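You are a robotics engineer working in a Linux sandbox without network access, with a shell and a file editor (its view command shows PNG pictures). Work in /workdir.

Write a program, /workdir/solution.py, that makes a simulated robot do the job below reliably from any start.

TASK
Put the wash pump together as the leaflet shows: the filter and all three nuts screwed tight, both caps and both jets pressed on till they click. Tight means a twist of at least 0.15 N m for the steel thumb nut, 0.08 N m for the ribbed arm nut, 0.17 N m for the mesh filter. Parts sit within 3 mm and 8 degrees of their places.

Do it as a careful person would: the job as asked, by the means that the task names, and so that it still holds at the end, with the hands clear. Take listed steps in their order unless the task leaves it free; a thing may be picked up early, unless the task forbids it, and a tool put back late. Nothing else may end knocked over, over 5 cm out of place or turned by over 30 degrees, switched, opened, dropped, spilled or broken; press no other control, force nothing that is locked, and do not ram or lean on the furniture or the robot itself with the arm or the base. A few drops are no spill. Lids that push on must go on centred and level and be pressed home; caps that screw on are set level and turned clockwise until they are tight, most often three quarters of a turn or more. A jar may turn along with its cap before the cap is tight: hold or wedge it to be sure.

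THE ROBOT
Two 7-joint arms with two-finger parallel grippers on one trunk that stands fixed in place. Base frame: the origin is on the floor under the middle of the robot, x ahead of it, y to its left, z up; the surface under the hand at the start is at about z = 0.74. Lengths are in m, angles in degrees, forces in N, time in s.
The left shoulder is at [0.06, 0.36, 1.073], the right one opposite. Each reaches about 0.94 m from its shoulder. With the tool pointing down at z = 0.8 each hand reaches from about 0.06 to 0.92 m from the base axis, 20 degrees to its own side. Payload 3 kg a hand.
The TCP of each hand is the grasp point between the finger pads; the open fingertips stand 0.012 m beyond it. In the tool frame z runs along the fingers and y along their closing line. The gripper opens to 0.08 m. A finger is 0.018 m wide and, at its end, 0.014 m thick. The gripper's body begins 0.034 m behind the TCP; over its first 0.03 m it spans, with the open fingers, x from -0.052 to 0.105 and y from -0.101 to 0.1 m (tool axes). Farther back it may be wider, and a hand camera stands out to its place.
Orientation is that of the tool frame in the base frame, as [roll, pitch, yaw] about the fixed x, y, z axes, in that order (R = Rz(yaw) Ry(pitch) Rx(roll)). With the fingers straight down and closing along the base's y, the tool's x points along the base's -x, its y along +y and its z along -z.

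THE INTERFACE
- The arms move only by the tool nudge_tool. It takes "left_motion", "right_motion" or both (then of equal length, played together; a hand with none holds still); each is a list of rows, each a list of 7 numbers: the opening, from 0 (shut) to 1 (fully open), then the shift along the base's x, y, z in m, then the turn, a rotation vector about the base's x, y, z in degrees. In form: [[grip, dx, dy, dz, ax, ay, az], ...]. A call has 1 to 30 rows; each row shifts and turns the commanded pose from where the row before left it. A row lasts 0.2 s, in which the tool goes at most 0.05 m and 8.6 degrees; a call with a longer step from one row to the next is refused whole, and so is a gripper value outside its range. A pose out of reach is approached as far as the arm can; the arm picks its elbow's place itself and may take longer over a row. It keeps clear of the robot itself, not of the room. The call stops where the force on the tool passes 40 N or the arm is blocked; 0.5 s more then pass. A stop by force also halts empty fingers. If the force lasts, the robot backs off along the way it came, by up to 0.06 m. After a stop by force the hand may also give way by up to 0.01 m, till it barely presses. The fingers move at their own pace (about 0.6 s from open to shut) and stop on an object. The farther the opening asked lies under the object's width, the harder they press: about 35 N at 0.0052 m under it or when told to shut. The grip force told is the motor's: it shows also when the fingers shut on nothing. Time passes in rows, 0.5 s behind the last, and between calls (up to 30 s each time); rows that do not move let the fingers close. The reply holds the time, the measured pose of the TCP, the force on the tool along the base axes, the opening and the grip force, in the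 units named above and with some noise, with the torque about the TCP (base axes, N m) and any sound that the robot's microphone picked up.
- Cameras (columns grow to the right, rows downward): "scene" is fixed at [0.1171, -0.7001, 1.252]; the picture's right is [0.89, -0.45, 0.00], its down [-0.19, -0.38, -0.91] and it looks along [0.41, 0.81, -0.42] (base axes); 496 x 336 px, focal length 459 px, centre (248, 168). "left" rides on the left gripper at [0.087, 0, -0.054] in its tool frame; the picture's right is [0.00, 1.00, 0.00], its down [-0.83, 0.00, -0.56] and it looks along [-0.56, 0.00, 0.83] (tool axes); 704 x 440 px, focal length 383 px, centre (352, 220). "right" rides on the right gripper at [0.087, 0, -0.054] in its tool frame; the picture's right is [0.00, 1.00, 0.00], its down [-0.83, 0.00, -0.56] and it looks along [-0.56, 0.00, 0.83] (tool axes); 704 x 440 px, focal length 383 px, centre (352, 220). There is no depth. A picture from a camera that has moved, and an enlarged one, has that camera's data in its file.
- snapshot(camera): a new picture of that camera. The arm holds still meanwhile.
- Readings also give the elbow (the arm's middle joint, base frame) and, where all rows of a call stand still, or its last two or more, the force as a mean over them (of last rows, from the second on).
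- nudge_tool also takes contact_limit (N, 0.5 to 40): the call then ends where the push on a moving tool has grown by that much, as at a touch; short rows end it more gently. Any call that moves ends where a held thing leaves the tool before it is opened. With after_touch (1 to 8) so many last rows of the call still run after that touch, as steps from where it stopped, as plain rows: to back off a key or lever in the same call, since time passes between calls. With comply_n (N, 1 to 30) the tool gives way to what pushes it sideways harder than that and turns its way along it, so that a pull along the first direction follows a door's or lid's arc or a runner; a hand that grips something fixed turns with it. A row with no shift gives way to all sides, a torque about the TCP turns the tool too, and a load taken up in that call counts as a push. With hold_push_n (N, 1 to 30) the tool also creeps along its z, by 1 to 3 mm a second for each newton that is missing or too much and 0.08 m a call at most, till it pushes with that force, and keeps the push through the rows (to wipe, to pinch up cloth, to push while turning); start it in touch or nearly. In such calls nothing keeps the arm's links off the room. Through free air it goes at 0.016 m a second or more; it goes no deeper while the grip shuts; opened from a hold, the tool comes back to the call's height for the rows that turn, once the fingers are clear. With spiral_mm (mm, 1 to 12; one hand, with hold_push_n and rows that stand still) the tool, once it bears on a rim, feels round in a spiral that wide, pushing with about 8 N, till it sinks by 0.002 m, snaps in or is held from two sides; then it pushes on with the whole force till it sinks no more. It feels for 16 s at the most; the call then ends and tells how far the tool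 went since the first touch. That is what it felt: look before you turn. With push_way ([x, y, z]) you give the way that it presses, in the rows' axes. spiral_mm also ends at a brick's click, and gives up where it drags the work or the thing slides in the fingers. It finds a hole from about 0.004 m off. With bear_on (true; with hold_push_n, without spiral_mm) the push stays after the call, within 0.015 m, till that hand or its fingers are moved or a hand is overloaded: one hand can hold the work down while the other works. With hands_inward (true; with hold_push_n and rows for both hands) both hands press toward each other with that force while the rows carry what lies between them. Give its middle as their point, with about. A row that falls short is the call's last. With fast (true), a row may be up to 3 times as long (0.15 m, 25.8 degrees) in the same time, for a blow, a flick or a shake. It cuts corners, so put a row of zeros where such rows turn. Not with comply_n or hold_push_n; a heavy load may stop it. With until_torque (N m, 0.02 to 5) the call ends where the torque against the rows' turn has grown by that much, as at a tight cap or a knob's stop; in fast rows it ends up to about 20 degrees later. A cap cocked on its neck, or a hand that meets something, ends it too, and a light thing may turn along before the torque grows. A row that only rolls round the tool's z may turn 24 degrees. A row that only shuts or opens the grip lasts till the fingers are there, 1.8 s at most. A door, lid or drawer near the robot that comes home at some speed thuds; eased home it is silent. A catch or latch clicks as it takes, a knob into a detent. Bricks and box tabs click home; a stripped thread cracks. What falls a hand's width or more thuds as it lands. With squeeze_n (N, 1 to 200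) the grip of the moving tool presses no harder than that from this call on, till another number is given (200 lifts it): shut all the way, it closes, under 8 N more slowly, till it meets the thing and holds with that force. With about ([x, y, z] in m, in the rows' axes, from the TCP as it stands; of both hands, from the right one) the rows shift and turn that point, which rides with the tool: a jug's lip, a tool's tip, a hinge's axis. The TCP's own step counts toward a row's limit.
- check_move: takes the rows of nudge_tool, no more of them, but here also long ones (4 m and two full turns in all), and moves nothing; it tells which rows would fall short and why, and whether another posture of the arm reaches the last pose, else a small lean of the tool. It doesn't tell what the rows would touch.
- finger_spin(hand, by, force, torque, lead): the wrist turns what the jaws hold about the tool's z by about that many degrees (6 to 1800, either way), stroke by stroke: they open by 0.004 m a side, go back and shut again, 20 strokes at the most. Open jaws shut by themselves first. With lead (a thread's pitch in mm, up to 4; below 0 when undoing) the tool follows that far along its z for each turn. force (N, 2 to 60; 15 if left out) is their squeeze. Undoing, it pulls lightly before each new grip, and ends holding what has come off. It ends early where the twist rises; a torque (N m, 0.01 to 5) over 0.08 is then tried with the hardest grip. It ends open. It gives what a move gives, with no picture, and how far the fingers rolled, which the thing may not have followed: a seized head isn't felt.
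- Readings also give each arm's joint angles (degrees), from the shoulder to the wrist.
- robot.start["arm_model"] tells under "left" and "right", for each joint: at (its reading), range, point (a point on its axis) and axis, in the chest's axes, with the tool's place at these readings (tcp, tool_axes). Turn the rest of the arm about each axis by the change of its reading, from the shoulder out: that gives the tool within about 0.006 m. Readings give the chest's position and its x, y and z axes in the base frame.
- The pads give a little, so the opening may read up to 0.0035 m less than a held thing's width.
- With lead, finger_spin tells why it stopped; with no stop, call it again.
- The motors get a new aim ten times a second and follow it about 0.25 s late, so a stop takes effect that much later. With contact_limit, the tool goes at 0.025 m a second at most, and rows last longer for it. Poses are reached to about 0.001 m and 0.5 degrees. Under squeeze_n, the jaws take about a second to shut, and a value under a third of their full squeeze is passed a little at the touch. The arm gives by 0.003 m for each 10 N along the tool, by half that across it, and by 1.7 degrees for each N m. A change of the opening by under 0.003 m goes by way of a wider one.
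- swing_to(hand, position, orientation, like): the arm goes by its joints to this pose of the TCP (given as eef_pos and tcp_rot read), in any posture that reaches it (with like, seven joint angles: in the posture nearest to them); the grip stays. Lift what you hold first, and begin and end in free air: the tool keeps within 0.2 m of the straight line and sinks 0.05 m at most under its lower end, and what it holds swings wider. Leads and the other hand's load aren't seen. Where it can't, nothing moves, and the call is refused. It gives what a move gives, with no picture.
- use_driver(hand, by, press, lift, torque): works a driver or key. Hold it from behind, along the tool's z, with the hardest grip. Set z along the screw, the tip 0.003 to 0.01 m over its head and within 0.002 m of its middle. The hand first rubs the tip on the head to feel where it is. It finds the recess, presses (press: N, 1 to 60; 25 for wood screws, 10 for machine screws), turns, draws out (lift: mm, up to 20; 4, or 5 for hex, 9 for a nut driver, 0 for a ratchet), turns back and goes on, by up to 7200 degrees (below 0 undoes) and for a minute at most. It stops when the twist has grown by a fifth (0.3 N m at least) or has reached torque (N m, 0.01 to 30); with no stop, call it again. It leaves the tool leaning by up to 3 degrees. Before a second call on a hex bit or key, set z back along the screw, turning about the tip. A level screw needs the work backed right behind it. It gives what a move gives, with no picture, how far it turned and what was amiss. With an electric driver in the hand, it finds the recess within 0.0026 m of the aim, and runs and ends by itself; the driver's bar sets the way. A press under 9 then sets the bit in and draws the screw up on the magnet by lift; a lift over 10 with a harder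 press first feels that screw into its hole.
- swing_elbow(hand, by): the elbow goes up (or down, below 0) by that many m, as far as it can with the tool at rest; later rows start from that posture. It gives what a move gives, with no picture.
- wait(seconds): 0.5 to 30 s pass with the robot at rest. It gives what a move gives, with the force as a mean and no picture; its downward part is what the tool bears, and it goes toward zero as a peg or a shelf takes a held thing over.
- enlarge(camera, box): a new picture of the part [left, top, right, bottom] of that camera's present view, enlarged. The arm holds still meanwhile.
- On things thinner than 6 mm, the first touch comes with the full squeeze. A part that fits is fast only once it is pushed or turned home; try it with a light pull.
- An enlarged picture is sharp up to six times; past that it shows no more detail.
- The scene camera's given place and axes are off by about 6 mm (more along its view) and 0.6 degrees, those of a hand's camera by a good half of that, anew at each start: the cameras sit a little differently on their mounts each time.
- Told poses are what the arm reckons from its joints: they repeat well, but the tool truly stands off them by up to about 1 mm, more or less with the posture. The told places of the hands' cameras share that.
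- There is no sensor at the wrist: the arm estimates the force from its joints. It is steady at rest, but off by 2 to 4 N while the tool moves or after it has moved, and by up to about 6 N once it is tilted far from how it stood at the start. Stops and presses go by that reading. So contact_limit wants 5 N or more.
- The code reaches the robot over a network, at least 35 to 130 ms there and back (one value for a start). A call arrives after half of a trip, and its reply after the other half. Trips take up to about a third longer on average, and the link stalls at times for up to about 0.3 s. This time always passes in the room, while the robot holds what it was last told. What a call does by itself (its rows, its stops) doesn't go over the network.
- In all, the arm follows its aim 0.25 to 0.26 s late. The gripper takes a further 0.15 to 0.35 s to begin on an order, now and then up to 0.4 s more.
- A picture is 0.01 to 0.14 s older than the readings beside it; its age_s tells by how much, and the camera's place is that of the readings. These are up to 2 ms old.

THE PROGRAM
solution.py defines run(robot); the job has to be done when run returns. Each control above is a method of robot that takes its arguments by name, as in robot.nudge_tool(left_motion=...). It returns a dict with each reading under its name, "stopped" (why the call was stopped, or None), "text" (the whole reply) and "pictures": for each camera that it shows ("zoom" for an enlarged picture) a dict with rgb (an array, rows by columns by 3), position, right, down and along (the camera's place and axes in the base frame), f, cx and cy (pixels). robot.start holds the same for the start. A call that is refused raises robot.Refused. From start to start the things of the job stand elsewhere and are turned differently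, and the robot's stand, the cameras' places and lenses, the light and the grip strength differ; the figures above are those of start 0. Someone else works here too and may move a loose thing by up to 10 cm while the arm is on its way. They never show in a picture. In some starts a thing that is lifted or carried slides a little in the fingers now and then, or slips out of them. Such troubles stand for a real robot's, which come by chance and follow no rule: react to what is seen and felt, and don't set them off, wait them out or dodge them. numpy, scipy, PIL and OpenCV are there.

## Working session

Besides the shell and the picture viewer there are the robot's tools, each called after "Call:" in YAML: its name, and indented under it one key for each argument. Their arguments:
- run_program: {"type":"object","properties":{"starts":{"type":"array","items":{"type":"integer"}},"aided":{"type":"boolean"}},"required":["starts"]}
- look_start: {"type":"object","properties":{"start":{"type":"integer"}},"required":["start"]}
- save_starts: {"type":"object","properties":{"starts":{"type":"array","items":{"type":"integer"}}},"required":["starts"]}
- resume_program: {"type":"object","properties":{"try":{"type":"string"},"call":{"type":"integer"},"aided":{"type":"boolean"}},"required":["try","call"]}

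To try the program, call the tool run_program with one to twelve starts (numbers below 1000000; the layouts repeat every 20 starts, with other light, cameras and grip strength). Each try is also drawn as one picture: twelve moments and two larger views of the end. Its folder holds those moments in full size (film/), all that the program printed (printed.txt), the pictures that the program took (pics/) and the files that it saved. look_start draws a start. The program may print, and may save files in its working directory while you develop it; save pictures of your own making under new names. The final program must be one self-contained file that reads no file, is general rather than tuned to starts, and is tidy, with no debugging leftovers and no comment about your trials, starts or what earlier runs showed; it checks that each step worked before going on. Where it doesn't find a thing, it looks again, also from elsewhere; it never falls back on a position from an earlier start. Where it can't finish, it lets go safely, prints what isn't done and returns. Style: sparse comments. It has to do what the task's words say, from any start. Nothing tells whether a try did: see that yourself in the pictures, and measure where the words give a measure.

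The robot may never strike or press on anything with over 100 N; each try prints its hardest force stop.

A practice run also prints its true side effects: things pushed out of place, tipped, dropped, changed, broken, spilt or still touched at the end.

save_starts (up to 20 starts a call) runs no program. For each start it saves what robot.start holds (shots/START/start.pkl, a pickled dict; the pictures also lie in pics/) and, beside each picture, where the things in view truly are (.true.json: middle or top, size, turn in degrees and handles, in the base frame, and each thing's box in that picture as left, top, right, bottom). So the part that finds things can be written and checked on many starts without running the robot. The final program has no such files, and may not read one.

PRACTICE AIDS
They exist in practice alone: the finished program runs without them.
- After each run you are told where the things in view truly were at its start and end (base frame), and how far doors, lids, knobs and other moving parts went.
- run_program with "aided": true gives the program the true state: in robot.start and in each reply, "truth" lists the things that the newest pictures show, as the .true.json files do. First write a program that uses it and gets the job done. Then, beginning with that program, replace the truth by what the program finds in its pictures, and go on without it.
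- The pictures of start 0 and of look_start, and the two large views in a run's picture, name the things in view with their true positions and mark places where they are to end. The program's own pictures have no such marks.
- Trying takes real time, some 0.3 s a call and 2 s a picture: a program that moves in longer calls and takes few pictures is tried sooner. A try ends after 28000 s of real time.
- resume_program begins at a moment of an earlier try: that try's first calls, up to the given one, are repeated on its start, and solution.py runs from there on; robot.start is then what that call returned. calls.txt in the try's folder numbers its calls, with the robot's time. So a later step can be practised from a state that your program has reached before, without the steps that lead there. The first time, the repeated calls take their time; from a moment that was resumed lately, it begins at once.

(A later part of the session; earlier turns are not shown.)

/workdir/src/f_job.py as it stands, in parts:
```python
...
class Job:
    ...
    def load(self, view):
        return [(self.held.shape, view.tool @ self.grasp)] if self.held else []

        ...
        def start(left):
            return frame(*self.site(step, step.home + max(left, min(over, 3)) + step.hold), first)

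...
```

```bash
cd /workdir && cat src/d_find.py src/e_plan.py; cat dev/log.py dev/hooks.py dev/vw.py dev/sub.py dev/mock.py
```

```text
# ---------------------------------------------------------------- finding things on the mat

# The heights at which a thing shows its outline best, and its colour against the mat's: brightness, red, blue.
LOOKS = {
    "housing": ([30.0], (0.0, 0.08, 0.17)),
    "seal": ([8.0], (-0.5, 0.44, -0.11)),
    "impeller": ([2.0], (0.15, 0.1, 0.08)),
    "impeller cap": ([9.5], (-0.15, 0.39, 0.67)),
    "cover": ([3.8], (-0.4, -0.32, 0.6)),
    "thumb nut": ([17.8], (0.3, 0.09, 0.13)),
    "valve": ([13.6, 33.5], (-1.1, 0.04, 0.08)),
    "valve cap": ([23.8], (0.03, 0.58, 0.35)),
    "filter": ([45.6], (-0.85, 0.07, 0.11)),
    "strainer": ([22.6], (0.25, -0.01, 0.2)),
    "thrust ring": ([9.8], (0.0, 0.19, -0.75)),
    "spray arm": ([9.1], (0.4, 0.09, 0.13)),
    "arm nut": ([14.6], (-0.65, 0.09, 0.14)),
    "jet": ([10.2], (-0.15, 0.5, -0.46)),
}
AREA = np.array([[120.0, -620.0], [1040.0, 620.0]])


def likeness(tints, colour):
    off = tints - np.float32(colour)
    spread = 0.045 + 0.2 * np.hypot(*colour[1:])
    return np.exp(-0.5 * ((off[..., 0] / 0.4) ** 2 + (off[..., 1] ** 2 + off[..., 2] ** 2) / spread ** 2))


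def bare(tints):
    """How surely each pixel shows the mat."""
    off = np.hypot(tints[..., 1] + tints[..., 2], 0.6 * (tints[..., 1] - tints[..., 2]))
    return np.clip((0.15 - off) / 0.05, 0, 1) * (tints[..., 0] > -0.8)


def grid(low, high, cell, z):
    xs, ys = np.arange(low[0], high[0], cell), np.arange(low[1], high[1], cell)
    return np.stack(np.meshgrid(xs, ys, [z]), -1)[:, :, 0]


def flattened(view, points):
    """Where the points of a level grid lie in the picture, and which of them it shows."""
    uv = view.project(points).astype(np.float32)
    return uv, cv2.remap(view.open_pixels, uv[..., 0], uv[..., 1], cv2.INTER_NEAREST) > 0


def stencils(shape, level, cell, yaw):
    """The thing's outline, face and surround at that height, as seen from above."""
    size = int((norm(shape.half) if shape.period else shape.radius) / cell + 12 / cell)
    points = grid([-size * cell] * 2, [(size + 0.5) * cell] * 2, cell, level - 0.7)
    face = shape.holds(apply(frame(yaw=-yaw), points)).astype(np.uint8)
    edges = shape.edges[abs(shape.edges[:, 2] - level) < 1.6]
    places, along = apply(frame(yaw=yaw), edges[:, :3]), apply(frame(yaw=yaw), edges[:, 3:])
    outline = np.zeros(face.shape + (2,), np.float32)
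    np.add.at(outline, tuple(np.round(places[:, 1::-1] / cell + size).astype(int).T), -doubled(along[:, :2]) / len(edges))
    body = cv2.fillConvexPoly(face.copy(), cv2.convexHull(cv2.findNonZero(face)), 1)
    away = cv2.distanceTransform(1 - body, cv2.DIST_L2, 3) * cell
    surround = (away > 3) & (away < 9)
    return outline, np.float32(face / face.sum()), np.float32(surround / surround.sum())


def match(views, shape, colour, points, cell, yaws):
    """How well the thing would explain the pictures at each point of a level grid, and at which yaw."""
    layers, counts = np.zeros(points.shape[:2] + (4,), np.float32), np.full(points.shape[:2], 1e-3, np.float32)
    for view in views:
        uv, seen = flattened(view, points)
        seen &= sample(view.masked, uv) == 0
        tints = sample(view.tints, uv)
        field = edge_field(sample(view.image, uv), 3 * view.grain + 2)
        layers += np.dstack([field, likeness(tints, colour), bare(tints)]) * seen[..., None]
        counts += seen
    layers = [np.ascontiguousarray(layers[..., k] / counts) for k in range(4)]
    best, best_yaw = np.zeros(counts.shape, np.float32), np.zeros(counts.shape)
    for yaw in yaws:
        outline, face, surround = stencils(shape, points[0, 0, 2] - TABLE, cell, yaw)
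        edge = sum(cv2.filter2D(layers[k], -1, np.ascontiguousarray(outline[..., k])) for k in (0, 1))
        score = np.maximum(edge, 0) * cv2.filter2D(layers[2], -1, face) * (0.25 + cv2.filter2D(layers[3], -1, surround))
        best_yaw[score > best] = yaw
        best = np.maximum(best, score)
    return best, best_yaw


def spot(views, name, count=5):
    """The likeliest places of a thing in one hand's pictures, as (score, pose)."""
    shape, (levels, colour) = SHAPES[name], LOOKS[name]
    cell, yaws = (2.5, range(0, shape.period, 4)) if shape.period >= 180 else (1.25, [0])
    middles = np.array([view.aim_point() for view in views])
    low, high = np.maximum(middles.min(0) - 330, AREA[0]), np.minimum(middles.max(0) + 330, AREA[1])
    scores = 1.0
    for level in levels:
        points = grid(low, high, cell, TABLE + level)
        score, yaw = match(views, shape, colour, points, cell, yaws)
        scores = scores * cv2.dilate(score, np.ones((len(levels),) * 2)) ** (1 / len(levels))
    found = []
    for _ in range(count):
        row, col = np.unravel_index(scores.argmax(), scores.shape)
        found.append((float(scores[row, col]), frame(*points[row, col, :2], TABLE, yaw[row, col])))
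        cv2.circle(scores, (int(col), int(row)), int(max(shape.half.min(), 14) / cell), 0, -1)
    return found


# ---------------------------------------------------------------- keeping clear

def silhouettes(view, things, margin):
    """The pixels that the things cover, with a margin in mm."""
    mask = np.zeros(view.rgb.shape[:2], np.uint8)
    for shape, pose in things:
        feet = shape.tops * [1, 1, 0]
        uv = view.project(apply(pose, np.vstack([shape.tops, feet])))
        hull = cv2.convexHull(np.clip(uv, -3000, 3000).astype(np.int32))
        cv2.fillConvexPoly(mask, hull, 1)
        cv2.polylines(mask, [hull], True, 1, int(min(2 * margin / view.pixel(pose[:3, 3]), 99)) + 1)
    return mask


class Terrain:
    """The mat, and whatever stands on or beside it that is not part of the job."""
    CELL = 4.0

    def __init__(self, views, things):
        self.cells = grid(*AREA, self.CELL, TABLE)
        mat, strange, shown = np.zeros((3, *self.cells.shape[:2]), bool)
        for view in views:
            seen, empty, known = self.read(view, things)
            mat, strange, shown = mat | seen & empty, strange | seen & ~empty & ~known, shown | seen
        blocked = cv2.morphologyEx(np.uint8(~mat & (strange | ~shown)), cv2.MORPH_OPEN, np.ones((2, 2), np.uint8))
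        self.free = blocked == 0

        # What rises behind the mat may be a leaning leaflet; what lies beside it is taken for a mound.
        index = np.arange(blocked.shape[1])
        last_free = np.maximum.accumulate(np.where(self.free, index, -1), axis=1)
        behind = np.where(last_free < 0, 0, index - last_free)
        beside = cv2.distanceTransform(blocked, cv2.DIST_L2, 3)
        across = self.free.sum(1, keepdims=True) * self.CELL > 200
        depth = np.where(across, behind, beside) * self.CELL
        heights = np.minimum(np.where(across, 18, -4) + 1.5 * depth, 270)
        self.tops = (self.cells + heights[..., None] * [0, 0, 1])[depth > 0]

    def read(self, view, things):
        uv, seen = flattened(view, self.cells)
        return seen, sample(bare(view.tints), uv) > 0.5, sample(silhouettes(view, things, 4), uv) > 0

    def changed(self, view, things, near):
        """Whether the picture shows something new on the mat near that point."""
        seen, empty, known = self.read(view, things)
        doubtful = cv2.dilate(np.uint8(~self.free), np.ones((19, 19), np.uint8)) > 0
        new = seen & ~empty & ~known & ~doubtful & (norm(self.cells[..., :2] - near[:2], axis=2) < 120)
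        # Glare has a strange colour too, but no sharp outline.
        colours = np.ascontiguousarray(view.tints[..., 1:])
        sharp = norm(cv2.morphologyEx(colours, cv2.MORPH_GRADIENT, np.ones((5, 5), np.uint8)), axis=2) > 0.11
        sharp = cv2.dilate(np.uint8(sharp & (silhouettes(view, things, 4) == 0)), np.ones((15, 15), np.uint8))
        new = cv2.erode(np.uint8(new), np.ones((3, 3), np.uint8)) > 0
        return np.sum(new & (sample(sharp, flattened(view, self.cells)[0]) > 0)) >= 2

    def room(self, things):
        """Each cell's distance from the nearest thing or edge."""
        free = np.uint8(self.free)
        for shape, pose in things:
            cols, rows = np.round((apply(pose, shape.tops)[:, :2] - AREA[0]) / self.CELL).astype(int).T
            free[np.clip(rows, 0, free.shape[0] - 1), np.clip(cols, 0, free.shape[1] - 1)] = 0
        return cv2.distanceTransform(free, cv2.DIST_L2, 5) * self.CELL


def hand_boxes(opening):
    """The hand's underside: from x, to x, from |y|, to |y|, height."""
    inner = opening / 2
    return np.array([(-9, 9, inner, inner + 14.5, -12), (-10, 10, inner, inner + 21, 5), (-11, 11, inner, inner + 27, 14),
                     (-21, 21, 0, 102, 34), (-33, 33, 0, 105, 56), (28, 53, 0, 18, 42), (-106, -73, 0, 23, 46),
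                     (-75, 0, 0, 16, 60), (-55, 55, 0, 55, 100)])


def clearances(tops, point, opening, yaws, sight=0.0):
    """The room that the upright hand has at that point for each yaw, up to 12 mm. Whatever would
    hide a thing of radius sight from the camera counts against it as well."""
    tops = tops - point
    tops = tops[(np.hypot(tops[:, 0], tops[:, 1]) < 125) & (tops[:, 2] > -20)]
    x0, x1, y0, y1, low = hand_boxes(opening).T[..., None]
    over = np.maximum(low - tops[:, 2], 0) * 2
    rooms = []
    for yaw in yaws:
        x, y, z = apply(frame(yaw=-yaw), tops).T
        dx, dy = np.maximum(np.maximum(x0 - x, x - x1), 0), np.maximum(np.maximum(y0 - abs(y), abs(y) - y1), 0)
        gaps = np.sqrt(dx ** 2 + dy ** 2 + over ** 2)
        room = gaps.min(initial=12.0) - np.log1p(np.sum(gaps == 0))
        hidden = (abs(y) < sight) & (x < -sight) & (x > -90) & (z > -x - sight - 12)
        rooms.append(room * (1 - 0.4 * min(hidden.sum() / 12, 1)) if room > 0 else room)
    return np.array(rooms)


def safe_height(tops, pose, opening, load):
    """The height at which the hand, placed and turned like the pose, clears everything.
    load is the radius of what it holds and how far that hangs down."""
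    tops = tops[norm(tops[:, :2] - pose[:2, 3], axis=1) < 140]
    x, y, z = apply(frame(yaw=-heading(pose)), tops - [*pose[:2, 3], 0]).T
    x0, x1, _, y1, low = np.vstack([hand_boxes(opening), (-load[0], load[0], 0, load[0], -load[1])]).T[..., None]
    under = (x > x0 - 15) & (x < x1 + 15) & (abs(y) < y1 + 15)
    return (z - low)[under].max(initial=TABLE + max(load[1], 12)) + 22

# ======== dev log
import traceback
T0 = time.time(); LOG = open('log.txt', 'w', buffering=1); CALLS = [0]; STATE = {}
def log(*a): print('%4d t%.0f' % (CALLS[0], STATE.get('clock', 0)), *a, file=LOG)
def say(*a): log(*a); print(*a)
_call = Hand.call
def call(h, control, **kw):
    try: r = _call(h, control, **kw)
    except Exception as e:
        log('REFUSED', control, e); raise
    CALLS[0] += 1; STATE['clock'] = r.get('clock', STATE.get('clock', 0))
    if r.get('truth'): STATE['truth'] = r['truth']
    if control not in ('snapshot', 'enlarge'):
        extra = [l for l in r['text'].split('\n') if not l.startswith(('left_', 'right_', 'chest', 'clock', 'stopped', 'stops so')) and 'joints allow' not in l]
        rows = kw.get(h.name + '_motion', [])
        log('   ', h.name[0], control[:5], len(rows), {k: v for k, v in kw.items() if 'motion' not in k and k != 'hand'} or '', show(h.pose), 'gap %.1f/%.0f' % (h.gap, r[h.name + '_grip_force']), r[h.name + '_ft_force'], r[h.name + '_ft_torque'], (r['stopped'] or '')[:90], [e[:160] for e in extra] or '')
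    return r
Hand.call = call
def truth(name, near=None):
    c = [(p, t) for t in STATE.get('truth', []) for n, p in true_poses([t]) if n == name]
    if not c: return '-'
    p, t = min(c, key=lambda c: norm(c[0][:3, 3] - near) if near is not None else 0)
    return 'TRUE(%.0f %.0f %.0f yaw %.0f tilt %.0f)' % (*p[:3, 3], heading(p), t['tilt'])
_fit2 = fit
def fit(views, shape, pose, slack, reach=2.0, screens=()):
    out, share = _fit2(views, shape, pose, slack, reach, screens)
    name = ([k for k, s in SHAPES.items() if s is shape] + ['housing'])[0]
    inhand = np.allclose(views[0].tool, np.eye(4))
    world = JOB[0].hand.pose @ out if inhand else out
    log('    fit#%d v%d' % (_count[0], getattr(views[0], 'n', 0)), name, show(out), '%.2f' % share, show(world) if inhand else '', truth(name, world[:3, 3]))
    return out, share
JOB = [None]
def traced(name, after=None):
    f = getattr(Job, name)
    def g(s, *a, **k):
        JOB[0] = s; log(name, *[getattr(x, 'name', '') for x in a])
        try: r = f(s, *a, **k)
        except Exception as e:
            log('  !', name, repr(e)); raise
        if after: after(s, r, *a)
        return r
    setattr(Job, name, g)
for n in ('survey', 'put_down', 'press_with_fingertips', 'set_on_anew', 'line_up_arm', 'draw_off'): traced(n)
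traced('screw', lambda s, r, *a: say('  tight', r, truth('housing')))
traced('calibrate', lambda s, r: log('  mount', np.round(s.hand.mount[:3, 3] - MOUNT[:3, 3], 2), np.round(turn_between(MOUNT, s.hand.mount), 2)))
traced('find_parts', lambda s, r, g: [log('  found', t.name, show(t.pose)) for t in s.loose])
traced('pick', lambda s, r, *a: log('  grasp', show(s.grasp), 'seen', show(s.grasp_seen)))
traced('check_grasp', lambda s, r: log('  grasp', show(s.grasp), 'seen', show(s.grasp_seen)))
traced('insert', lambda s, r, step: log('  depth %.1f' % s.depth(step)))
traced('press', lambda s, r: log('  clicked', r))
traced('inspect', lambda s, r, step: (log('  over %.2f' % r), STATE.__setitem__('over', r)))
_do = Job.do
def do(s, step):
    JOB[0] = s
    ok = _do(s, step)
    say('%s %s %s over %.1f call %d t%.0f real %.0f' % ('ok  ' if ok else 'FAIL', step.name, s.hand.name[0], STATE.get('over', 99), CALLS[0], STATE['clock'], time.time() - T0))
    pickle.dump(dict(todo=len(s.todo) - 1, pump=[(t.name, t.pose) for t in s.pump], loose=[(t.name, t.pose) for t in s.loose], terrain=s.terrain and s.terrain.__dict__, hand=s.hand.name,
                     mounts=[h.mount for h in s.hands]), open('state_%d.pkl' % CALLS[0], 'wb'))
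    return ok or (GO_ON and any(t.name == step.name for t in s.pump))
Job.do = do
GO_ON = True
_look = Hand.look
def look(h, *a, **k):
    v = _look(h, *a, **k); v.n = STATE['views'] = STATE.get('views', 0) + 1
    if SAVE:
        os.makedirs('views', exist_ok=True); s = JOB[0]
        pickle.dump(dict(hand=h.name, tool=v.tool, gap=v.gap, mount=h.mount, png=cv2.imencode('.png', v.rgb, [cv2.IMWRITE_PNG_COMPRESSION, 1])[1], f=v.f, cx=v.centre[0] + .5, cy=v.centre[1] + .5, truth=STATE.get('truth'),
            pump=[(t.name, t.pose) for t in s.pump], loose=[(t.name, t.pose) for t in s.loose], held=s.held and (s.held.name, s.grasp)), open('views/%d.pkl' % v.n, 'wb'))
    return v
Hand.look = look
_changed = Terrain.changed
def changed(t, view, things, near):
    r = _changed(t, view, things, near)
    if r:
        log('  changed v%d' % view.n); pickle.dump(t.__dict__, open('views/%d_terrain.pkl' % view.n, 'wb'))
    return r
Terrain.changed = changed
START = int(os.getcwd().split('start')[-1]) if 'start' in os.getcwd() else -1
_run = run
def run(robot):
    try: _run(robot)
    except Exception:
        log(traceback.format_exc()); print(traceback.format_exc()[-400:])


# ======== dev hooks
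import os, pickle, time
_fit = fit
_count = [0]
SAVE = True
def overlay(view, shape, pose, screens=(), col=(255, 0, 0), im=None):
    im = view.rgb.copy() if im is None else im
    e = view.edges_of(shape, pose, screens)
    if len(e):
        for u, v in view.project(apply(pose, e[:, :3])):
            cv2.circle(im, (int(u * 16), int(v * 16)), 9, col, -1, cv2.LINE_AA, 4)
    return im
def fit(views, shape, pose, slack, reach=2.0, screens=()):
    out, share = _fit(views, shape, pose, slack, reach, screens)
    if SAVE:
        name = ([k for k, s in SHAPES.items() if s is shape] + ['housing'])[0].replace(' ', '')
        _count[0] += 1
        im = np.ascontiguousarray(overlay(views[-1], shape, out, screens)[::-1, ::-1, ::-1])
        cv2.putText(im, '%.2f' % share, (3, 430), 0, 0.6, (0, 255, 255), 2)
        os.makedirs('fits', exist_ok=True); cv2.imwrite('fits/%03d_%s.jpg' % (_count[0], name), im)
    return out, share
def show(T):
    return '(%.2f %.2f %.2f | %.2f %.2f %.1f)' % (*T[:3, 3], np.degrees(-T[1, 2]), np.degrees(T[0, 2]), heading(T))
NAMES = {'pump housing': 'housing', 'shaft seal': 'seal', 'pump impeller': 'impeller', 'pump cover': 'cover', 'spare spray arm': 'spray arm', 'drain valve': 'valve',
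         'coarse strainer': 'strainer', 'steel thumb nut': 'thumb nut', 'ribbed arm nut': 'arm nut', 'spray jet': 'jet', 'mesh filter': 'filter'}
def true_poses(T):
    out = []
    for t in T:
        n = NAMES.get(t['name'], t['name'])
        P = frame(t['centre'][0] * 1000, t['centre'][1] * 1000, t['foot_top_z'][0] * 1000, t['yaw'])
        if n == 'housing': P = P @ frame(0, -10)
        out.append((n, P))
    return out
"""load saved views:  exec(open('dev/vw.py').read())"""
import glob,pickle,os,sys,re
SRC=''.join(open(f).read() for f in sorted(glob.glob('/workdir/src/*.py'))); exec(SRC); exec(open('/workdir/dev/hooks.py').read()); SAVE=False
class FakeHand:
    calibrated=True
def load_view(run,n):
    d=pickle.load(open('/workdir/runs/%s/views/%d.pkl'%(run,n),'rb'))
    h=FakeHand(); h.pose,h.gap,h.mount,h.name=d['tool'],d['gap'],d['mount'],d['hand']
    v=View(h,dict(rgb=cv2.imdecode(d['png'],1),f=d['f'],cx=d['cx'],cy=d['cy'])); v.d=d
    v.pump=[Thing(*t) for t in d['pump']]; v.loose=[Thing(*t) for t in d['loose']]
    return v
def picks(run):
    """(name, [(view id, pose)...]) for each pick"""
    out=[];cur=None
    for l in open('/workdir/runs/%s/log.txt'%run):
        m=re.match(r'\s*\d+ t\d+ pick (.*)',l)
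        if m: cur=[]; out.append(cur); continue
        if ' insert' in l or ' ! ' in l or 'put_down' in l: cur=None
        m=re.search(r'fit#\d+ v(\d+) ([a-z ]+) \((\S+) (\S+) (\S+) \| \S+ \S+ (\S+)\) (\S+) (\(?)',l)
        if m and cur is not None and not m[8]: cur.append((m[2],int(m[1]),frame(float(m[3]),float(m[4]),float(m[5]),float(m[6])),float(m[7])))
    return [c for c in out if len(c)==3]
def sub(path, old, new):
    path='/workdir/src/'+{'a':'a_geom','b':'b_view','c':'c_hand','d':'d_find','e':'e_plan','f':'f_job'}[path]+'.py'
    s=open(path).read(); assert s.count(old)==1, (s.count(old), old)
    open(path,'w').write(s.replace(old,new))
def method(name, new, path='f'):
    """replace a whole method"""
    import re
    p='/workdir/src/'+{'a':'a_geom','b':'b_view','c':'c_hand','d':'d_find','e':'e_plan','f':'f_job'}[path]+'.py'
    s=open(p).read(); m=list(re.finditer(r'^    def %s\(.*?(?=^    def |^    # ---|^    @|^\S|\Z)'%name,s,re.S|re.M)); assert len(m)==1,(name,len(m))
    old=m[0].group(0); tail=old[len(old.rstrip('\n')):]
    open(p,'w').write(s.replace(old,(new.strip('\n')+tail) if new else ''))
"""kinematic smoke test: python3 dev/mock.py  (after ./build.sh dev)"""
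import os,sys,pickle,glob,time
sys.path.insert(0,'/workdir'); import truthlib
os.makedirs('/tmp/mock',exist_ok=True); os.chdir('/tmp/mock')
exec(open('/workdir/solution.py').read()); SAVE=False
N=int(sys.argv[1]) if len(sys.argv)>1 else 22
SV=pickle.load(open(glob.glob('/workdir/runs/0[12][90]_start%d/survey.pkl'%N)[0],'rb'))
TRUE=[(k,p) for k,p in true_poses(truthlib.truth(N%20)) if k in SHAPES]
class Robot:
    class Refused(Exception): pass
    def __init__(s):
        s.start=pickle.load(open('/workdir/shots/0/start.pkl','rb')); s.r={k:v for k,v in s.start.items() if k.startswith(('left','right'))}; s.t=0
        s.yaw={'left':0,'right':0}
    def reply(s,**k): return dict(s.r,clock=s.t,stopped=None,text='heard: snap',**k)
    def nudge_tool(s,left_motion=None,right_motion=None,**k):
        n='left' if left_motion else 'right'; rows=left_motion or right_motion; assert 0<len(rows)<=30
        if 'until_torque' in k: rows=rows[:1]
        R=Rotation.from_euler('xyz',s.r[n+'_tcp_rot'],degrees=True); p=np.array(s.r[n+'_eef_pos'])
        for g,*d in rows:
            assert 0<=g<=1 and norm(d[:3])<=.05 and (norm(d[3:])<=8.6 or norm(d[:5])==0 and abs(d[5])<=24),d
            p=p+d[:3]; R=Rotation.from_rotvec(d[3:],degrees=True)*R; s.yaw[n]+=d[5]; s.t+=.2
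        s.t+=.6; s.r[n+'_tcp_rot']=R.as_euler('xyz',degrees=True).tolist(); s.r[n+'_eef_pos']=p.tolist()
        s.r[n+'_finger_gap']=g*.08 if g else JOB[0].todo[0].width/1000
        h=[h for h in JOB[0].hands if h.name==n][0]; q=list(s.r[n+'_joint angles']); q[6]=h.side*(s.yaw[n]-h.easy_yaw(p*1000))-45; s.r[n+'_joint angles']=q
        assert abs(q[6]+45)<166,q
        return dict(s.reply(),stopped='torque' if 'until_torque' in k else None)
    def snapshot(s,camera,box=None):
        p=np.array(s.r[camera+'_eef_pos'])*1000
        v=min(SV,key=lambda v:norm(v['tool'][:3,3]-p))
        return dict(text='',truth=v['truth'],pictures={camera:v['pic'],'zoom':v['pic']})
    enlarge=snapshot
def _fit2(views,shape,pose,*a): return pose,.9
def search(view,shape,pose,*a): return pose
def spot(views,name,count=5): return [(.9,p) for k,p in TRUE if k==name]
Terrain.changed=lambda *a:False
t=time.time(); run(Robot()); print(time.time()-t)
```

```bash
cd /workdir && ls runs | tail -30 && grep -n "" runs/026_start46/log.txt | sed -n '/ 21[5-9] t/,/ 232 t/p' | cut -c1-260 | head -60; cat mont.py
```

```text
019_start29
019_start30
019_start31
020_start32
020_start33
020_start34
020_start35
020_start36
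020_start37
020_start38
020_start39
021_start0
021_start1
021_start2
021_start3
022_start0
022_start1
022_start2
022_start3
023_start0
023_start2
024_start0
024_start1
024_start3
024_start4
025_start0
026_start45
026_start46
026_start48
026_start51
379: 215 t330     r nudge 5  (612.20 -64.30 997.80 | 0.02 -0.10 9.4) gap 30.0/0 [0.9, 1.7, 0.8] [-0.16, 0.19, 0.0]  
380: 216 t333     r nudge 12  (380.10 -500.10 1060.90 | -0.10 0.20 -0.1) gap 30.0/0 [0.4, 1.2, 2.7] [-0.1, 0.12, 0.07]  
381: 216 t333 pick thumb nut thumb nut
382: 217 t336     l nudge 12  (444.70 58.10 859.20 | 0.08 0.21 -83.1) gap 35.4/0 [-0.4, 1.4, 0.6] [-0.02, -0.2, 0.14]  
383: 218 t336     fit#158 v66 thumb nut (445.21 59.55 739.54 | 0.00 0.00 0.0) 0.84  TRUE(446 60 740 yaw 8 tilt 0)
384: 219 t338     l nudge 3  (445.30 59.70 788.80 | 0.04 -0.30 -83.1) gap 35.4/0 [-0.6, 0.8, 0.8] [-0.08, -0.37, 0.1]  
385: 220 t338     fit#159 v67 thumb nut (445.46 59.77 739.62 | -0.01 0.00 -0.0) 0.83  TRUE(446 60 740 yaw 8 tilt 0)
386: 221 t340     l nudge 1 {'contact_limit': 10} (445.90 60.40 759.70 | -0.06 -0.31 -83.1) gap 35.4/0 [-0.2, 0.7, 2.2] [-0.03, -0.33, 0.16]  
387: 222 t340     fit#160 v68 thumb nut (445.38 59.78 739.52 | -0.01 0.00 -0.0) 0.73  TRUE(446 60 740 yaw 8 tilt 0)
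388: 223 t341     l nudge 1 {'squeeze_n': 35} (445.80 60.40 759.60 | -0.06 -0.31 -83.1) gap 23.1/28 [-0.3, 0.8, 2.0] [-0.04, -0.42, 0.23]  
389: 224 t341     fit#161 v69 thumb nut (0.54 -0.12 -20.05 | -0.27 -0.11 83.1) 0.70 (445.85 59.83 739.55 | -0.20 -0.06 -0.0) TRUE(446 60 740 yaw 8 tilt 1)
390: 224 t341   grasp (0.53 -0.12 -20.08 | -0.30 0.10 83.1) seen (0.54 -0.12 -20.05 | -0.27 -0.11 83.1)
391: 224 t341 insert thumb nut
392: 225 t342     l nudge 3  (445.70 60.60 835.70 | 0.04 -0.30 -83.1) gap 0.0/19 [0.1, 1.0, 0.7] [-0.37, -0.2, 0.08]  
393: 226 t343     l nudge 1  (445.80 60.60 835.70 | 0.04 -0.30 -83.1) gap 30.0/0 [0.0, 1.2, 0.7] [-0.2, -0.32, 0.12]  
394: 226 t343   ! insert Trouble('it left the fingers')
395: 226 t343 survey
396: 227 t346     l nudge 9  (713.60 161.70 1067.90 | 8.92 19.42 -24.4) gap 79.8/0 [-0.7, 0.2, 0.1] [-0.15, -0.23, 0.3]  
397: 229 t348     l nudge 5  (544.50 161.90 1068.10 | 8.92 19.73 -25.4) gap 79.8/0 [0.2, 0.3, 1.2] [-0.2, -0.38, 0.02]  
398: 231 t349     l nudge 5  (373.70 162.80 1067.90 | 9.17 19.10 -25.1) gap 79.8/0 [0.3, 1.7, 1.2] [-0.42, -0.28, 0.3]  
399: 233 t352     l nudge 9  (379.20 500.10 1060.10 | -0.10 0.20 0.0) gap 79.8/0 [-0.5, 0.0, 1.4] [-0.15, -0.32, 0.12]  
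400: 234 t356     r nudge 11  (714.30 -162.20 1067.50 | -9.13 19.43 24.9) gap 79.5/0 [0.8, -1.4, -0.6] [0.09, 0.03, -0.09]  
401: 236 t358     r nudge 5  (544.10 -161.90 1068.40 | -9.13 19.43 24.9) gap 79.5/0 [0.3, -0.3, 2.7] [0.26, -0.08, -0.03]  
402: 238 t360     r nudge 5  (373.40 -162.30 1067.20 | -9.03 19.37 25.0) gap 79.5/0 [0.2, -0.6, 1.2] [0.29, -0.08, 0.0]  
403: 239 t360     fit#162 v70 housing (564.35 -100.70 739.24 | -0.19 0.08 -89.7) 0.75  TRUE(565 -99 740 yaw -90 tilt 0)
404: 239 t360     fit#163 v70 housing (870.90 116.15 743.94 | 0.26 -1.11 174.1) 0.20  TRUE(565 -99 740 yaw -90 tilt 0)
405: 239 t360     fit#164 v74 housing (564.03 -99.60 740.44 | 0.06 0.26 -89.8) 0.76  TRUE(565 -99 740 yaw -90 tilt 0)
406: 239 t360     fit#165 v74 housing (564.36 -193.57 737.17 | -0.15 -0.34 -69.1) 0.21  TRUE(565 -99 740 yaw -90 tilt 0)
407: 239 t360 find_parts 
408: 239 t360   found thrust ring (443.75 -90.29 740.00 | -0.00 0.00 0.0)
409: 239 t360   found strainer (542.50 -352.79 740.00 | -0.00 0.00 0.0)
410: 239 t360   found valve cap (710.00 -60.29 740.00 | -0.00 0.00 0.0)
411: 239 t360   found arm nut (631.25 -239.04 740.00 | -0.00 0.00 0.0)
412: 239 t360   found jet (312.50 -72.79 740.00 | -0.00 0.00 0.0)
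413: 239 t360   found spray arm (455.00 -257.79 740.00 | -0.00 0.00 88.0)
414: 239 t360   found jet (717.50 -304.04 740.00 | -0.00 0.00 0.0)
415: 239 t360   found filter (558.75 -250.29 740.00 | -0.00 0.00 0.0)
416: 239 t360   found thumb nut (501.25 69.76 740.00 | -0.00 0.00 0.0)
417: 239 t360   found valve (397.50 319.76 740.00 | -0.00 0.00 0.0)
418: 240 t372     r nudge 9  (379.50 -499.90 1061.00 | 0.30 0.10 0.2) gap 79.5/0 [1.5, 0.7, 2.3] [-0.1, 0.17, -0.03]  
419: 240 t372 pick thumb nut thumb nut
420: 241 t376     l nudge 12  (501.50 70.00 858.40 | -0.20 -0.04 -78.4) gap 35.4/0 [-0.8, 0.6, 1.0] [-0.12, -0.33, 0.14]  
421: 242 t376     fit#166 v76 thumb nut (501.34 73.36 738.22 | 0.02 0.00 0.0) 0.47  TRUE(502 69 740 yaw -173 tilt 180)
422: 243 t377     l nudge 3  (501.70 73.50 788.50 | 0.37 0.18 -77.8) gap 35.4/0 [-0.3, 0.9, 1.0] [-0.18, -0.24, -0.04]  
423: 244 t377     fit#167 v77 thumb nut (501.32 74.09 737.62 | -0.00 -0.00 0.0) 0.36  TRUE(502 69 740 yaw -173 tilt 180)
424: 244 t377   ! pick Trouble('the thumb nut is not where it was')
425: 244 t377 survey
426: 245 t378     l nudge 2  (501.70 73.40 790.50 | 0.27 0.16 -77.8) gap 35.4/0 [0.1, 0.9, 0.4] [-0.05, -0.33, -0.01]  
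427: 246 t382     l nudge 14  (713.60 217.70 1067.90 | -8.94 19.41 25.0) gap 80.1/0 [-0.6, 0.3, -0.4] [-0.18, -0.42, 0.07]  
428: 248 t384     l nudge 5  (544.40 217.90 1067.70 | -9.03 19.27 25.1) gap 80.1/0 [0.4, 1.3, 1.5] [-0.11, -0.02, 0.24]  
429: 250 t385     l nudge 5  (373.80 217.10 1068.50 | -9.03 19.37 25.0) gap 80.1/0 [0.1, 0.2, 1.2] [-0.22, -0.18, -0.04]  
430: 252 t387     l nudge 7  (379.20 500.60 1059.50 | 0.20 0.50 -0.1) gap 80.1/0 [-1.1, 1.2, 1.2] [-0.09, -0.33, 0.18]  
431: 253 t390     r nudge 11  (714.00 -217.60 1067.20 | 8.94 19.41 -25.0) gap 79.5/0 [0.1, 0.2, -0.1] [-0.07, 0.0, 0.05]  
432: 255 t392     r nudge 5  (543.40 -218.20 1069.30 | 9.12 19.23 -25.1) gap 79.5/0 [1.6, 1.4, 0.8] [-0.13, 0.18, -0.07]  
433: 257 t394     r nudge 5  (374.40 -218.10 1067.10 | 9.10 19.34 -25.2) gap 79.5/0 [0.9, -2.1, 1.3] [0.38, -0.04, -0.22]  
434: 258 t394     fit#168 v79 housing (565.79 -100.24 739.13 | -0.24 -0.15 -89.9) 0.77  TRUE(565 -99 740 yaw -90 tilt 0)
435: 258 t394     fit#169 v78 housing (808.47 345.47 741.08 | -0.92 -0.68 176.4) 0.18  TRUE(565 -99 740 yaw -90 tilt 0)
436: 258 t394     fit#170 v82 housing (564.46 -98.89 741.09 | 0.09 0.06 -90.0) 0.74  TRUE(565 -99 740 yaw -90 tilt 0)
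437: 258 t394     fit#171 v82 housing (566.13 -191.28 738.48 | 0.26 0.57 -71.2) 0.19  TRUE(565 -99 740 yaw -90 tilt 0)
438: 258 t394 find_parts 
import sys,glob,cv2,numpy as np
# usage: mont.py out cols scale files...
out,cols,sc=sys.argv[1],int(sys.argv[2]),float(sys.argv[3]); fs=sys.argv[4:]
ims=[]
for f in fs:
    im=cv2.imread(f); 
    if '_scene' not in f and '/pics/' in f: im=np.ascontiguousarray(im[::-1,::-1])
    im=cv2.resize(im,None,fx=sc,fy=sc,interpolation=cv2.INTER_AREA)
    cv2.putText(im,f.split('/')[-1][:-4],(3,14),0,0.45,(0,255,255),1); ims.append(im)
h=max(i.shape[0] for i in ims); w=max(i.shape[1] for i in ims)
W=np.zeros((h*((len(ims)+cols-1)//cols),w*cols,3),np.uint8)
for k,i in enumerate(ims): W[h*(k//cols):h*(k//cols)+i.shape[0],w*(k%cols):w*(k%cols)+i.shape[1]]=i
cv2.imwrite(out,W)
```

```bash
cd /workdir && cut -c1-250 runs/026_start51/log.txt | sed -n '1,75p' | grep -v "fit#" | head -50; python3 - <<'E'
import pickle
s=pickle.load(open('/workdir/shots/0/start.pkl','rb'))
m=s['arm_model']['left']
for k,v in m.items(): print(k,v)
E
```

```text
   0 t0 survey
   1 t3     l nudge 10  (379.40 499.70 1059.70 | 0.00 -0.10 0.0) gap 79.9/0 [0.1, 0.4, 0.6] [-0.12, -0.13, 0.16]  
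   2 t4     r nudge 5  (710.50 -200.20 1068.10 | 0.03 21.46 0.2) gap 79.9/0 [0.0, 2.2, -1.6] [-0.07, 0.19, 0.11]  
   4 t6     r nudge 5  (541.20 -200.10 1067.70 | -0.01 21.46 -0.5) gap 79.9/0 [1.2, 2.5, -0.5] [-0.08, 0.18, 0.18]  
   6 t8     r nudge 5  (371.80 -200.40 1069.00 | 0.06 21.28 0.1) gap 79.9/0 [1.7, 2.3, -0.8] [-0.09, 0.26, 0.1]  
   8 t10     r nudge 8  (379.50 -500.30 1059.90 | -0.00 0.30 0.3) gap 79.9/0 [-0.3, 2.3, -0.8] [-0.13, 0.01, 0.06]  
   9 t13     l nudge 11  (711.00 200.00 1068.00 | 0.14 21.28 -0.1) gap 79.9/0 [0.9, 1.2, 0.3] [-0.1, -0.03, 0.15]  
  11 t15     l nudge 5  (540.30 201.20 1068.10 | 0.06 21.46 0.1) gap 79.9/0 [1.6, 0.8, 1.3] [-0.03, 0.07, 0.11]  
  13 t17     l nudge 5  (371.30 199.40 1067.40 | -0.16 21.65 -0.1) gap 79.9/0 [0.3, 1.3, 1.2] [-0.11, 0.0, 0.18]  
  14 t17 calibrate
  15 t24     l nudge 10  (588.80 -121.00 894.00 | 0.19 0.05 15.2) gap 79.9/0 [1.0, -0.1, -0.6] [0.09, 0.09, -0.02]  
  17 t26     l nudge 8  (639.90 -96.60 896.50 | 7.10 16.74 -23.3) gap 79.9/0 [0.1, 0.6, 0.6] [0.02, 0.01, 0.16]  ['left hand out of reach, approached as far as the arm can: row 7 (row 7: the arm is stretched; short by 0.009 m and 7.0 degrees)']
  18 t27     l nudge 3  (638.60 -95.10 922.20 | 7.03 16.66 -23.2) gap 79.9/0 [2.1, 0.2, 1.0] [0.02, 0.2, 0.07]  ['left hand out of reach, approached as far as the arm can: row 2 (row 2: the arm is stretched; short by 0.025 m and 0.0 degrees)']
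  19 t28     l nudge 2  (637.60 -95.60 933.40 | 6.73 16.38 -23.3) gap 79.9/0 [0.3, 0.0, -0.1] [0.01, -0.11, 0.07]  ['left hand out of reach, approached as far as the arm can: row 1 (row 1: the arm is stretched; short by 0.013 m and 0.0 degrees)']
  19 t28   ! calibrate Trouble('the arm does not reach')
  19 t28   ! survey Trouble('the arm does not reach')
  19 t28 survey
  20 t32     l nudge 15  (380.00 499.20 1060.00 | 0.10 0.30 -0.3) gap 79.9/0 [0.6, -0.3, 0.0] [0.02, 0.11, 0.03]  
  21 t35     r nudge 11  (713.70 -161.70 1067.40 | -8.89 19.33 24.7) gap 79.9/0 [0.8, 1.9, -1.5] [0.02, 0.06, 0.02]  
  23 t37     r nudge 5  (544.00 -162.70 1068.10 | -9.23 19.38 25.2) gap 79.9/0 [0.2, 3.3, -1.8] [-0.03, 0.11, 0.04]  
  25 t39     r nudge 5  (373.70 -162.20 1068.30 | -9.10 19.34 25.2) gap 79.9/0 [0.2, 2.0, -1.6] [0.0, 0.12, 0.05]  
  27 t41     r nudge 9  (379.80 -500.20 1059.90 | 0.40 0.40 -0.3) gap 79.9/0 [0.0, 1.4, -1.1] [0.05, 0.0, 0.13]  
  28 t44     l nudge 11  (713.90 162.20 1067.80 | 9.05 19.46 -25.2) gap 79.9/0 [0.8, 0.9, 0.7] [-0.1, 0.04, 0.08]  
  30 t46     l nudge 5  (543.80 163.00 1068.00 | 9.01 19.48 -25.1) gap 79.9/0 [2.1, 0.0, 2.3] [0.01, 0.07, 0.1]  
  32 t48     l nudge 5  (374.30 162.00 1068.10 | 8.99 19.28 -25.0) gap 79.9/0 [0.6, 0.5, 0.4] [-0.05, 0.16, 0.03]  
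  33 t48 calibrate
  34 t55     l nudge 10  (587.80 -118.50 893.00 | -0.15 0.17 15.2) gap 79.9/0 [0.7, 0.6, -0.3] [0.01, 0.0, 0.06]  
  36 t57     l nudge 8  (640.50 -93.40 897.00 | 7.45 16.79 -23.3) gap 79.9/0 [0.0, 0.6, 0.9] [-0.08, -0.1, 0.18]  ['left hand out of reach, approached as far as the arm can: row 7 (row 7: the arm is stretched; short by 0.01 m and 7.0 degrees)']
  37 t58     l nudge 3  (639.30 -92.50 922.30 | 7.35 16.73 -23.4) gap 79.9/0 [2.6, -0.1, -0.5] [0.02, 0.21, 0.04]  ['left hand out of reach, approached as far as the arm can: row 2 (row 2: the arm is stretched; short by 0.025 m and 0.0 degrees)']
  38 t59     l nudge 2  (638.40 -91.50 934.10 | 7.32 16.75 -23.3) gap 79.9/0 [1.8, -0.5, 2.0] [-0.01, 0.14, -0.03]  ['left hand out of reach, approached as far as the arm can: row 1 (row 1: the arm is stretched; short by 0.013 m and 0.0 degrees)']
  38 t59   ! calibrate Trouble('the arm does not reach')
  38 t59   ! survey Trouble('the arm does not reach')
  38 t59 survey
  39 t63     l nudge 15  (378.50 498.80 1059.90 | 0.10 0.20 -0.2) gap 79.9/0 [0.9, 0.6, -0.3] [-0.09, 0.05, 0.14]  
  40 t66     r nudge 11  (713.80 -217.90 1067.30 | 9.11 19.54 -25.0) gap 79.9/0 [0.7, 3.1, -0.7] [-0.17, 0.14, 0.18]  
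  42 t68     r nudge 5  (543.20 -218.70 1068.80 | 9.20 19.39 -25.1) gap 79.9/0 [0.9, 1.9, -0.5] [0.03, 0.24, 0.19]  
  44 t70     r nudge 5  (374.00 -217.70 1067.40 | 9.16 19.41 -25.0) gap 79.9/0 [0.9, 2.2, -1.0] [0.09, 0.2, 0.12]  
  46 t72     r nudge 7  (379.30 -499.50 1061.10 | -0.10 -0.00 0.3) gap 79.9/0 [-0.8, 2.2, 1.1] [-0.1, -0.08, 0.01]  
  47 t74     l nudge 11  (714.10 217.90 1068.00 | -8.93 19.21 25.2) gap 79.9/0 [1.5, 0.8, 1.6] [-0.16, 0.11, 0.06]  
  49 t76     l nudge 5  (542.80 218.00 1068.20 | -9.10 19.34 25.2) gap 79.9/0 [2.0, 1.7, 0.6] [-0.22, 0.24, 0.05]  
  51 t78     l nudge 5  (374.00 218.40 1067.80 | -9.32 19.54 24.7) gap 79.9/0 [0.9, 0.6, 0.8] [-0.01, 0.02, 0.19]  
  52 t78 calibrate
  53 t85     l nudge 11  (594.40 -122.20 893.40 | 0.29 0.08 15.3) gap 79.9/0 [1.3, 0.8, 0.0] [-0.12, 0.18, 0.16]  
  55 t87     l nudge 8  (642.90 -98.60 896.80 | 6.16 16.30 -20.7) gap 79.9/0 [0.5, 0.9, 0.3] [-0.09, 0.01, 0.11]  ['left hand out of reach, approached as far as the arm can: row 6 (row 6: the arm is stretched; short by 0.004 m and 3.0 degrees)']
  56 t88     l nudge 3  (641.20 -97.70 930.60 | 6.03 16.04 -20.6) gap 79.9/0 [1.2, 0.0, 0.7] [0.06, 0.17, 0.1]  ['left hand out of reach, approached as far as the arm can: row 2 (row 2: the arm is stretched; short by 0.017 m and 0.0 degrees)']
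  57 t89     l nudge 2  (640.20 -96.40 937.30 | 6.19 16.18 -20.6) gap 79.9/0 [1.8, 1.6, 0.9] [-0.12, 0.17, 0.17]  ['left hand out of reach, approached as far as the arm can: row 1 (row 1: the arm is stretched; short by 0.009 m and 0.0 degrees)']
  57 t89   ! calibrate Trouble('the arm does not reach')
  57 t89   ! survey Trouble('the arm does not reach')
  57 t89 survey
  58 t93     l nudge 15  (379.50 500.20 1061.00 | -0.20 0.10 -0.2) gap 79.9/0 [1.3, 0.1, 0.5] [-0.02, 0.24, 0.16]  
at [2.61, -15.39, 4.99, 132.18, 1.47, 63.15, 6.76]
range [[-164.0, 164.0], [-99.0, 99.0], [-164.0, 164.0], [6.0, 174.0], [-164.0, 164.0], [-33.0, 179.0], [-209.0, 119.0]]
point [[0.06, 0.36, 0.0], [0.06, 0.36, 0.0], [-0.0238, 0.3638, 0.3047], [0.0551, 0.353, 0.3265], [0.432, 0.3063, 0.2267], [0.432, 0.3063, 0.2267], [0.5195, 0.2959, 0.1197]]
axis [[0.0, 0.0, -1.0], [0.0456, 0.999, 0.0], [0.2651, -0.0121, -0.9641], [0.1292, 0.9914, 0.0231], [-0.8861, 0.1049, 0.4515], [0.1177, 0.993, 0.0002], [-0.0002, -0.0002, 1.0]]
slides [False, False, False, False, False, False, False]
tcp [0.5195, 0.2959, 0.0197]
tool_axes [[-1.0, 0.0001, -0.0002], [0.0001, 1.0, 0.0002], [0.0002, 0.0002, -1.0]]
```

```bash
cd /workdir && grep -l "check_move" -r runs/*/printed.txt runs/*/calls.txt 2>/dev/null | head -3; grep -h "left the\|thud" runs/02[3-6]*/log.txt | cut -c1-300 | head -20; for r in runs/02[3-6]*; do grep -H " ! " $r/log.txt | cut -c1-130 | awk '{$2="";$3=""; print}' | sort | uniq -c | sort -rn | head -4; done
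```

```text
runs/005_start0/calls.txt
  59 t89     l nudge 17 {'contact_limit': 6} (500.00 87.60 778.20 | 0.35 0.23 -101.5) gap 8.1/28 [-1.6, 1.4, 1.1] [-0.08, -0.47, 0.07] stopped in row 14 (left hand): the held thing left the tool; the commanded pose is now the 
  59 t89   ! insert Trouble('the seal left the fingers')
 636 t1040     l nudge 1  (578.40 4.50 846.20 | 0.09 0.05 -59.5) gap 21.8/0 [1.2, 0.8, 0.4] [-0.04, 0.15, 0.06]  ['heard: thud']
 113 t165     r nudge 3  (316.60 -182.50 846.10 | -0.13 -0.18 79.7) gap 31.5/0 [0.2, 0.5, 0.7] [-0.13, -0.15, 0.05] stopped in row 3 (right hand): the held thing left the tool; the commanded pose is now the 
 114 t166   ! insert Trouble('it left the fingers')
 377 t553     l nudge 12 {'squeeze_n': 6} (512.50 9.70 855.20 | -0.27 0.33 -6.1) gap 29.4/11 [0.3, 0.4, 0.1] [-0.07, -0.12, -0.09] stopped in row 3 (left hand): the held thing left the tool; the commanded pose is now the  
 226 t343   ! insert Trouble('it left the fingers')
 392 t600     l nudge 1 {'squeeze_n': 25} (576.30 -163.60 778.80 | -0.20 -0.20 -90.2) gap 15.0/21 [-0.5, -0.5, -1.7] [0.0, 0.0, 0.11] stopped in row 1 (left hand): the held thing left the tool; the commanded pose is now the  
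      1 runs/023_start0/log.txt:   ! survey Trouble('the housing is not to be seen')
      1 runs/023_start0/log.txt:   ! insert Trouble('the seal left the fingers')
      3 runs/023_start2/log.txt:   ! pick Trouble('something has moved')
      1 runs/023_start2/log.txt:   ! put_down Trouble('the arm does not reach')
      1 runs/023_start2/log.txt:   ! insert Trouble('the arm does not reach')
      2 runs/024_start0/log.txt:   ! pick Trouble('something has moved')
      1 runs/024_start0/log.txt:   ! pick Trouble('the arm nut is not where it was')
      1 runs/024_start0/log.txt:   ! inspect Trouble('the arm does not reach')
      2 runs/024_start1/log.txt:   ! survey Trouble('the views of the housing do not agree')
      2 runs/024_start1/log.txt:   ! pick Trouble('the hand met something')
      2 runs/024_start1/log.txt:   ! inspect Trouble('the jet is not on the pump')
      2 runs/024_start1/log.txt:   ! inspect Trouble('the arm does not reach')
      7 runs/024_start3/log.txt:   ! pick Trouble('something has moved')
      1 runs/024_start3/log.txt:   ! pick Trouble('the seal is not where it was')
      1 runs/024_start3/log.txt:   ! inspect Trouble('the jet is not on the pump')
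      1 runs/024_start3/log.txt:   ! inspect Trouble('the arm does not reach')
      3 runs/024_start4/log.txt:   ! pick Trouble('something has moved')
      1 runs/024_start4/log.txt:   ! inspect Trouble('the arm does not reach')
      1 runs/024_start4/log.txt:   ! insert Trouble('it left the fingers')
      4 runs/026_start46/log.txt:   ! pick Trouble('the thumb nut is not where it was')
      2 runs/026_start46/log.txt:   ! pick Trouble('the arm does not reach')
      1 runs/026_start46/log.txt:   ! pick Trouble('the valve is not where it was')
      1 runs/026_start46/log.txt:   ! insert Trouble('it left the fingers')
      7 runs/026_start51/log.txt:   ! survey Trouble('the arm does not reach')
      7 runs/026_start51/log.txt:   ! calibrate Trouble('the arm does not reach')grep: runs/025_start0/log.txt: No such file or directory
```

```bash
cd /workdir && grep -B3 -A12 "check_move" runs/005_start0/calls.txt | cut -c1-300 | head -30; grep -i -A6 "short\|posture" runs/005_start0/printed.txt | cut -c1-400 | head -30; grep -B6 -A12 "113 t165" runs/024_start4/log.txt | cut -c1-220; grep "filter" runs/024_start4/log.txt | grep TRUE | head -8 | cut -c1-200
```

```text
90 92.9 s nudge_tool
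91 94.6 s nudge_tool
92 98.2 s nudge_tool
93 98.3 s check_move
right hand out of reach, approached as far as the arm can: row 8 (row 8: the arm would meet the robot's body; short by 0.018 m and 5.0 degrees)
right joints allow a turn about the tool's z of: [0.0, -330.0]
chest position: [0.0, -0.0, 1.0729]
chest axes: [[1.0, 0.0, 0.0], [0.0, 1.0, 0.0], [0.0, 0.0, 1.0]]
{'stopped': None, 'text': 'right hand would fall short: row 1 (row 1: the arm is stretched; short by 0.225 m and 0.0 degrees; no clear posture reaches the last pose from here)', 'right hand would fall short': 'row 1 (row 1: the arm is stretched; short by 0.225 m and 0.0 degrees; no clear posture reaches the last pose from here)', 'pictures': {}}
 109 t160     r nudge 1 {'contact_limit': 10} (317.10 -183.50 785.00 | -0.07 -0.39 79.6) gap 64.0/0 [-0.4, 0.1, 0.3] [-0.09, -0.16, 0.01]  
 110 t160     fit#117 v46 filter (316.60 -183.00 740.25 | 0.02 -0.01 -0.0) 0.65  TRUE(317 -183 740 yaw -117 tilt 0)
 111 t161     r nudge 1 {'squeeze_n': 16} (316.20 -183.30 785.10 | -0.21 -0.06 79.8) gap 51.4/15 [-1.5, 0.4, 0.2] [-0.08, -0.29, 0.03]  
 112 t161     fit#118 v47 filter (0.52 0.31 -44.61 | 0.16 -0.24 -79.8) 0.63 (316.03 -182.90 740.49 | 0.05 0.05 -0.0) TRUE(316 -183 740 yaw -117 tilt 0)
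 112 t161   grasp (0.52 0.31 -44.84 | 0.10 -0.20 -79.8) seen (0.52 0.31 -44.61 | 0.16 -0.24 -79.8)
 112 t161 insert filter
 113 t165     r nudge 3  (316.60 -182.50 846.10 | -0.13 -0.18 79.7) gap 31.5/0 [0.2, 0.5, 0.7] [-0.13, -0.15, 0.05] stopped in row 3 (right hand): the held thing left the tool; the commanded pose is now the 
 114 t166     r nudge 1  (316.70 -182.70 846.10 | -0.13 -0.18 79.7) gap 58.6/0 [-0.4, 0.7, 0.2] [-0.17, -0.17, 0.04]  
 114 t166   ! insert Trouble('it left the fingers')
 114 t166 survey
 115 t167     r nudge 2  (316.80 -182.50 889.90 | -0.04 -0.20 79.7) gap 58.6/0 [0.3, -0.8, -1.0] [0.02, -0.13, -0.01]  
 116 t170     r nudge 15  (714.20 -218.70 1067.70 | 9.31 19.65 -25.1) gap 80.0/0 [0.2, 0.4, 0.5] [0.01, -0.1, 0.0]  
 118 t172     r nudge 5  (544.70 -217.40 1067.50 | 8.99 19.18 -25.1) gap 80.0/0 [-0.2, -1.5, 0.6] [0.14, -0.12, 0.04]  
 120 t174     r nudge 5  (373.40 -217.40 1068.40 | 9.01 19.58 -24.7) gap 80.0/0 [-0.8, -0.5, -1.3] [0.09, -0.03, -0.07]  
 122 t176     r nudge 7  (379.30 -499.60 1059.80 | -0.10 -0.00 0.0) gap 80.0/0 [-0.4, 0.2, 0.1] [-0.08, -0.1, 0.15]  
 123 t179     l nudge 11  (714.30 217.80 1067.70 | -8.95 19.51 24.9) gap 80.0/0 [-0.5, 0.3, 0.2] [0.08, -0.09, -0.11]  
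 125 t181     l nudge 5  (544.00 217.60 1068.60 | -9.05 19.36 24.8) gap 80.0/0 [1.4, 0.1, -0.8] [-0.03, 0.1, -0.13]  
 127 t182     l nudge 5  (373.70 218.10 1068.10 | -9.13 19.32 25.3) gap 80.0/0 [2.5, 0.5, 1.6] [0.01, 0.11, -0.25]  
 128 t182     fit#119 v50 housing (477.71 16.68 739.74 | 0.24 0.21 -171.5) 0.77  TRUE(477 17 740 yaw -171 tilt 0)
 106 t156     fit#115 v44 filter (316.32 -183.50 739.80 | 0.01 0.02 0.0) 0.80  TRUE(317 -183 740 yaw -117 tilt 0)
 108 t158     fit#116 v45 filter (316.54 -183.05 740.00 | -0.00 0.00 0.0) 0.62  TRUE(317 -183 740 yaw -117 tilt 0)
 110 t160     fit#117 v46 filter (316.60 -183.00 740.25 | 0.02 -0.01 -0.0) 0.65  TRUE(317 -183 740 yaw -117 tilt 0)
 112 t161     fit#118 v47 filter (0.52 0.31 -44.61 | 0.16 -0.24 -79.8) 0.63 (316.03 -182.90 740.49 | 0.05 0.05 -0.0) TRUE(316 -183 740 yaw -117 tilt 0)
 132 t201     fit#123 v54 filter (343.16 -185.84 739.82 | 0.00 0.02 0.0) 0.80  TRUE(343 -186 740 yaw -106 tilt 0)
 134 t203     fit#124 v55 filter (343.30 -185.62 739.90 | 0.00 0.01 0.0) 0.62  TRUE(343 -186 740 yaw -106 tilt 0)
 136 t205     fit#125 v56 filter (343.18 -185.45 740.12 | 0.03 -0.01 -0.0) 0.67  TRUE(343 -186 740 yaw -106 tilt 0)
 138 t207     fit#126 v57 filter (-0.21 0.19 -44.10 | -0.02 -0.39 -76.5) 0.64 (343.03 -185.41 740.30 | 0.18 -0.06 -0.0) TRUE(343 -186 740 yaw -106 tilt 0)
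```

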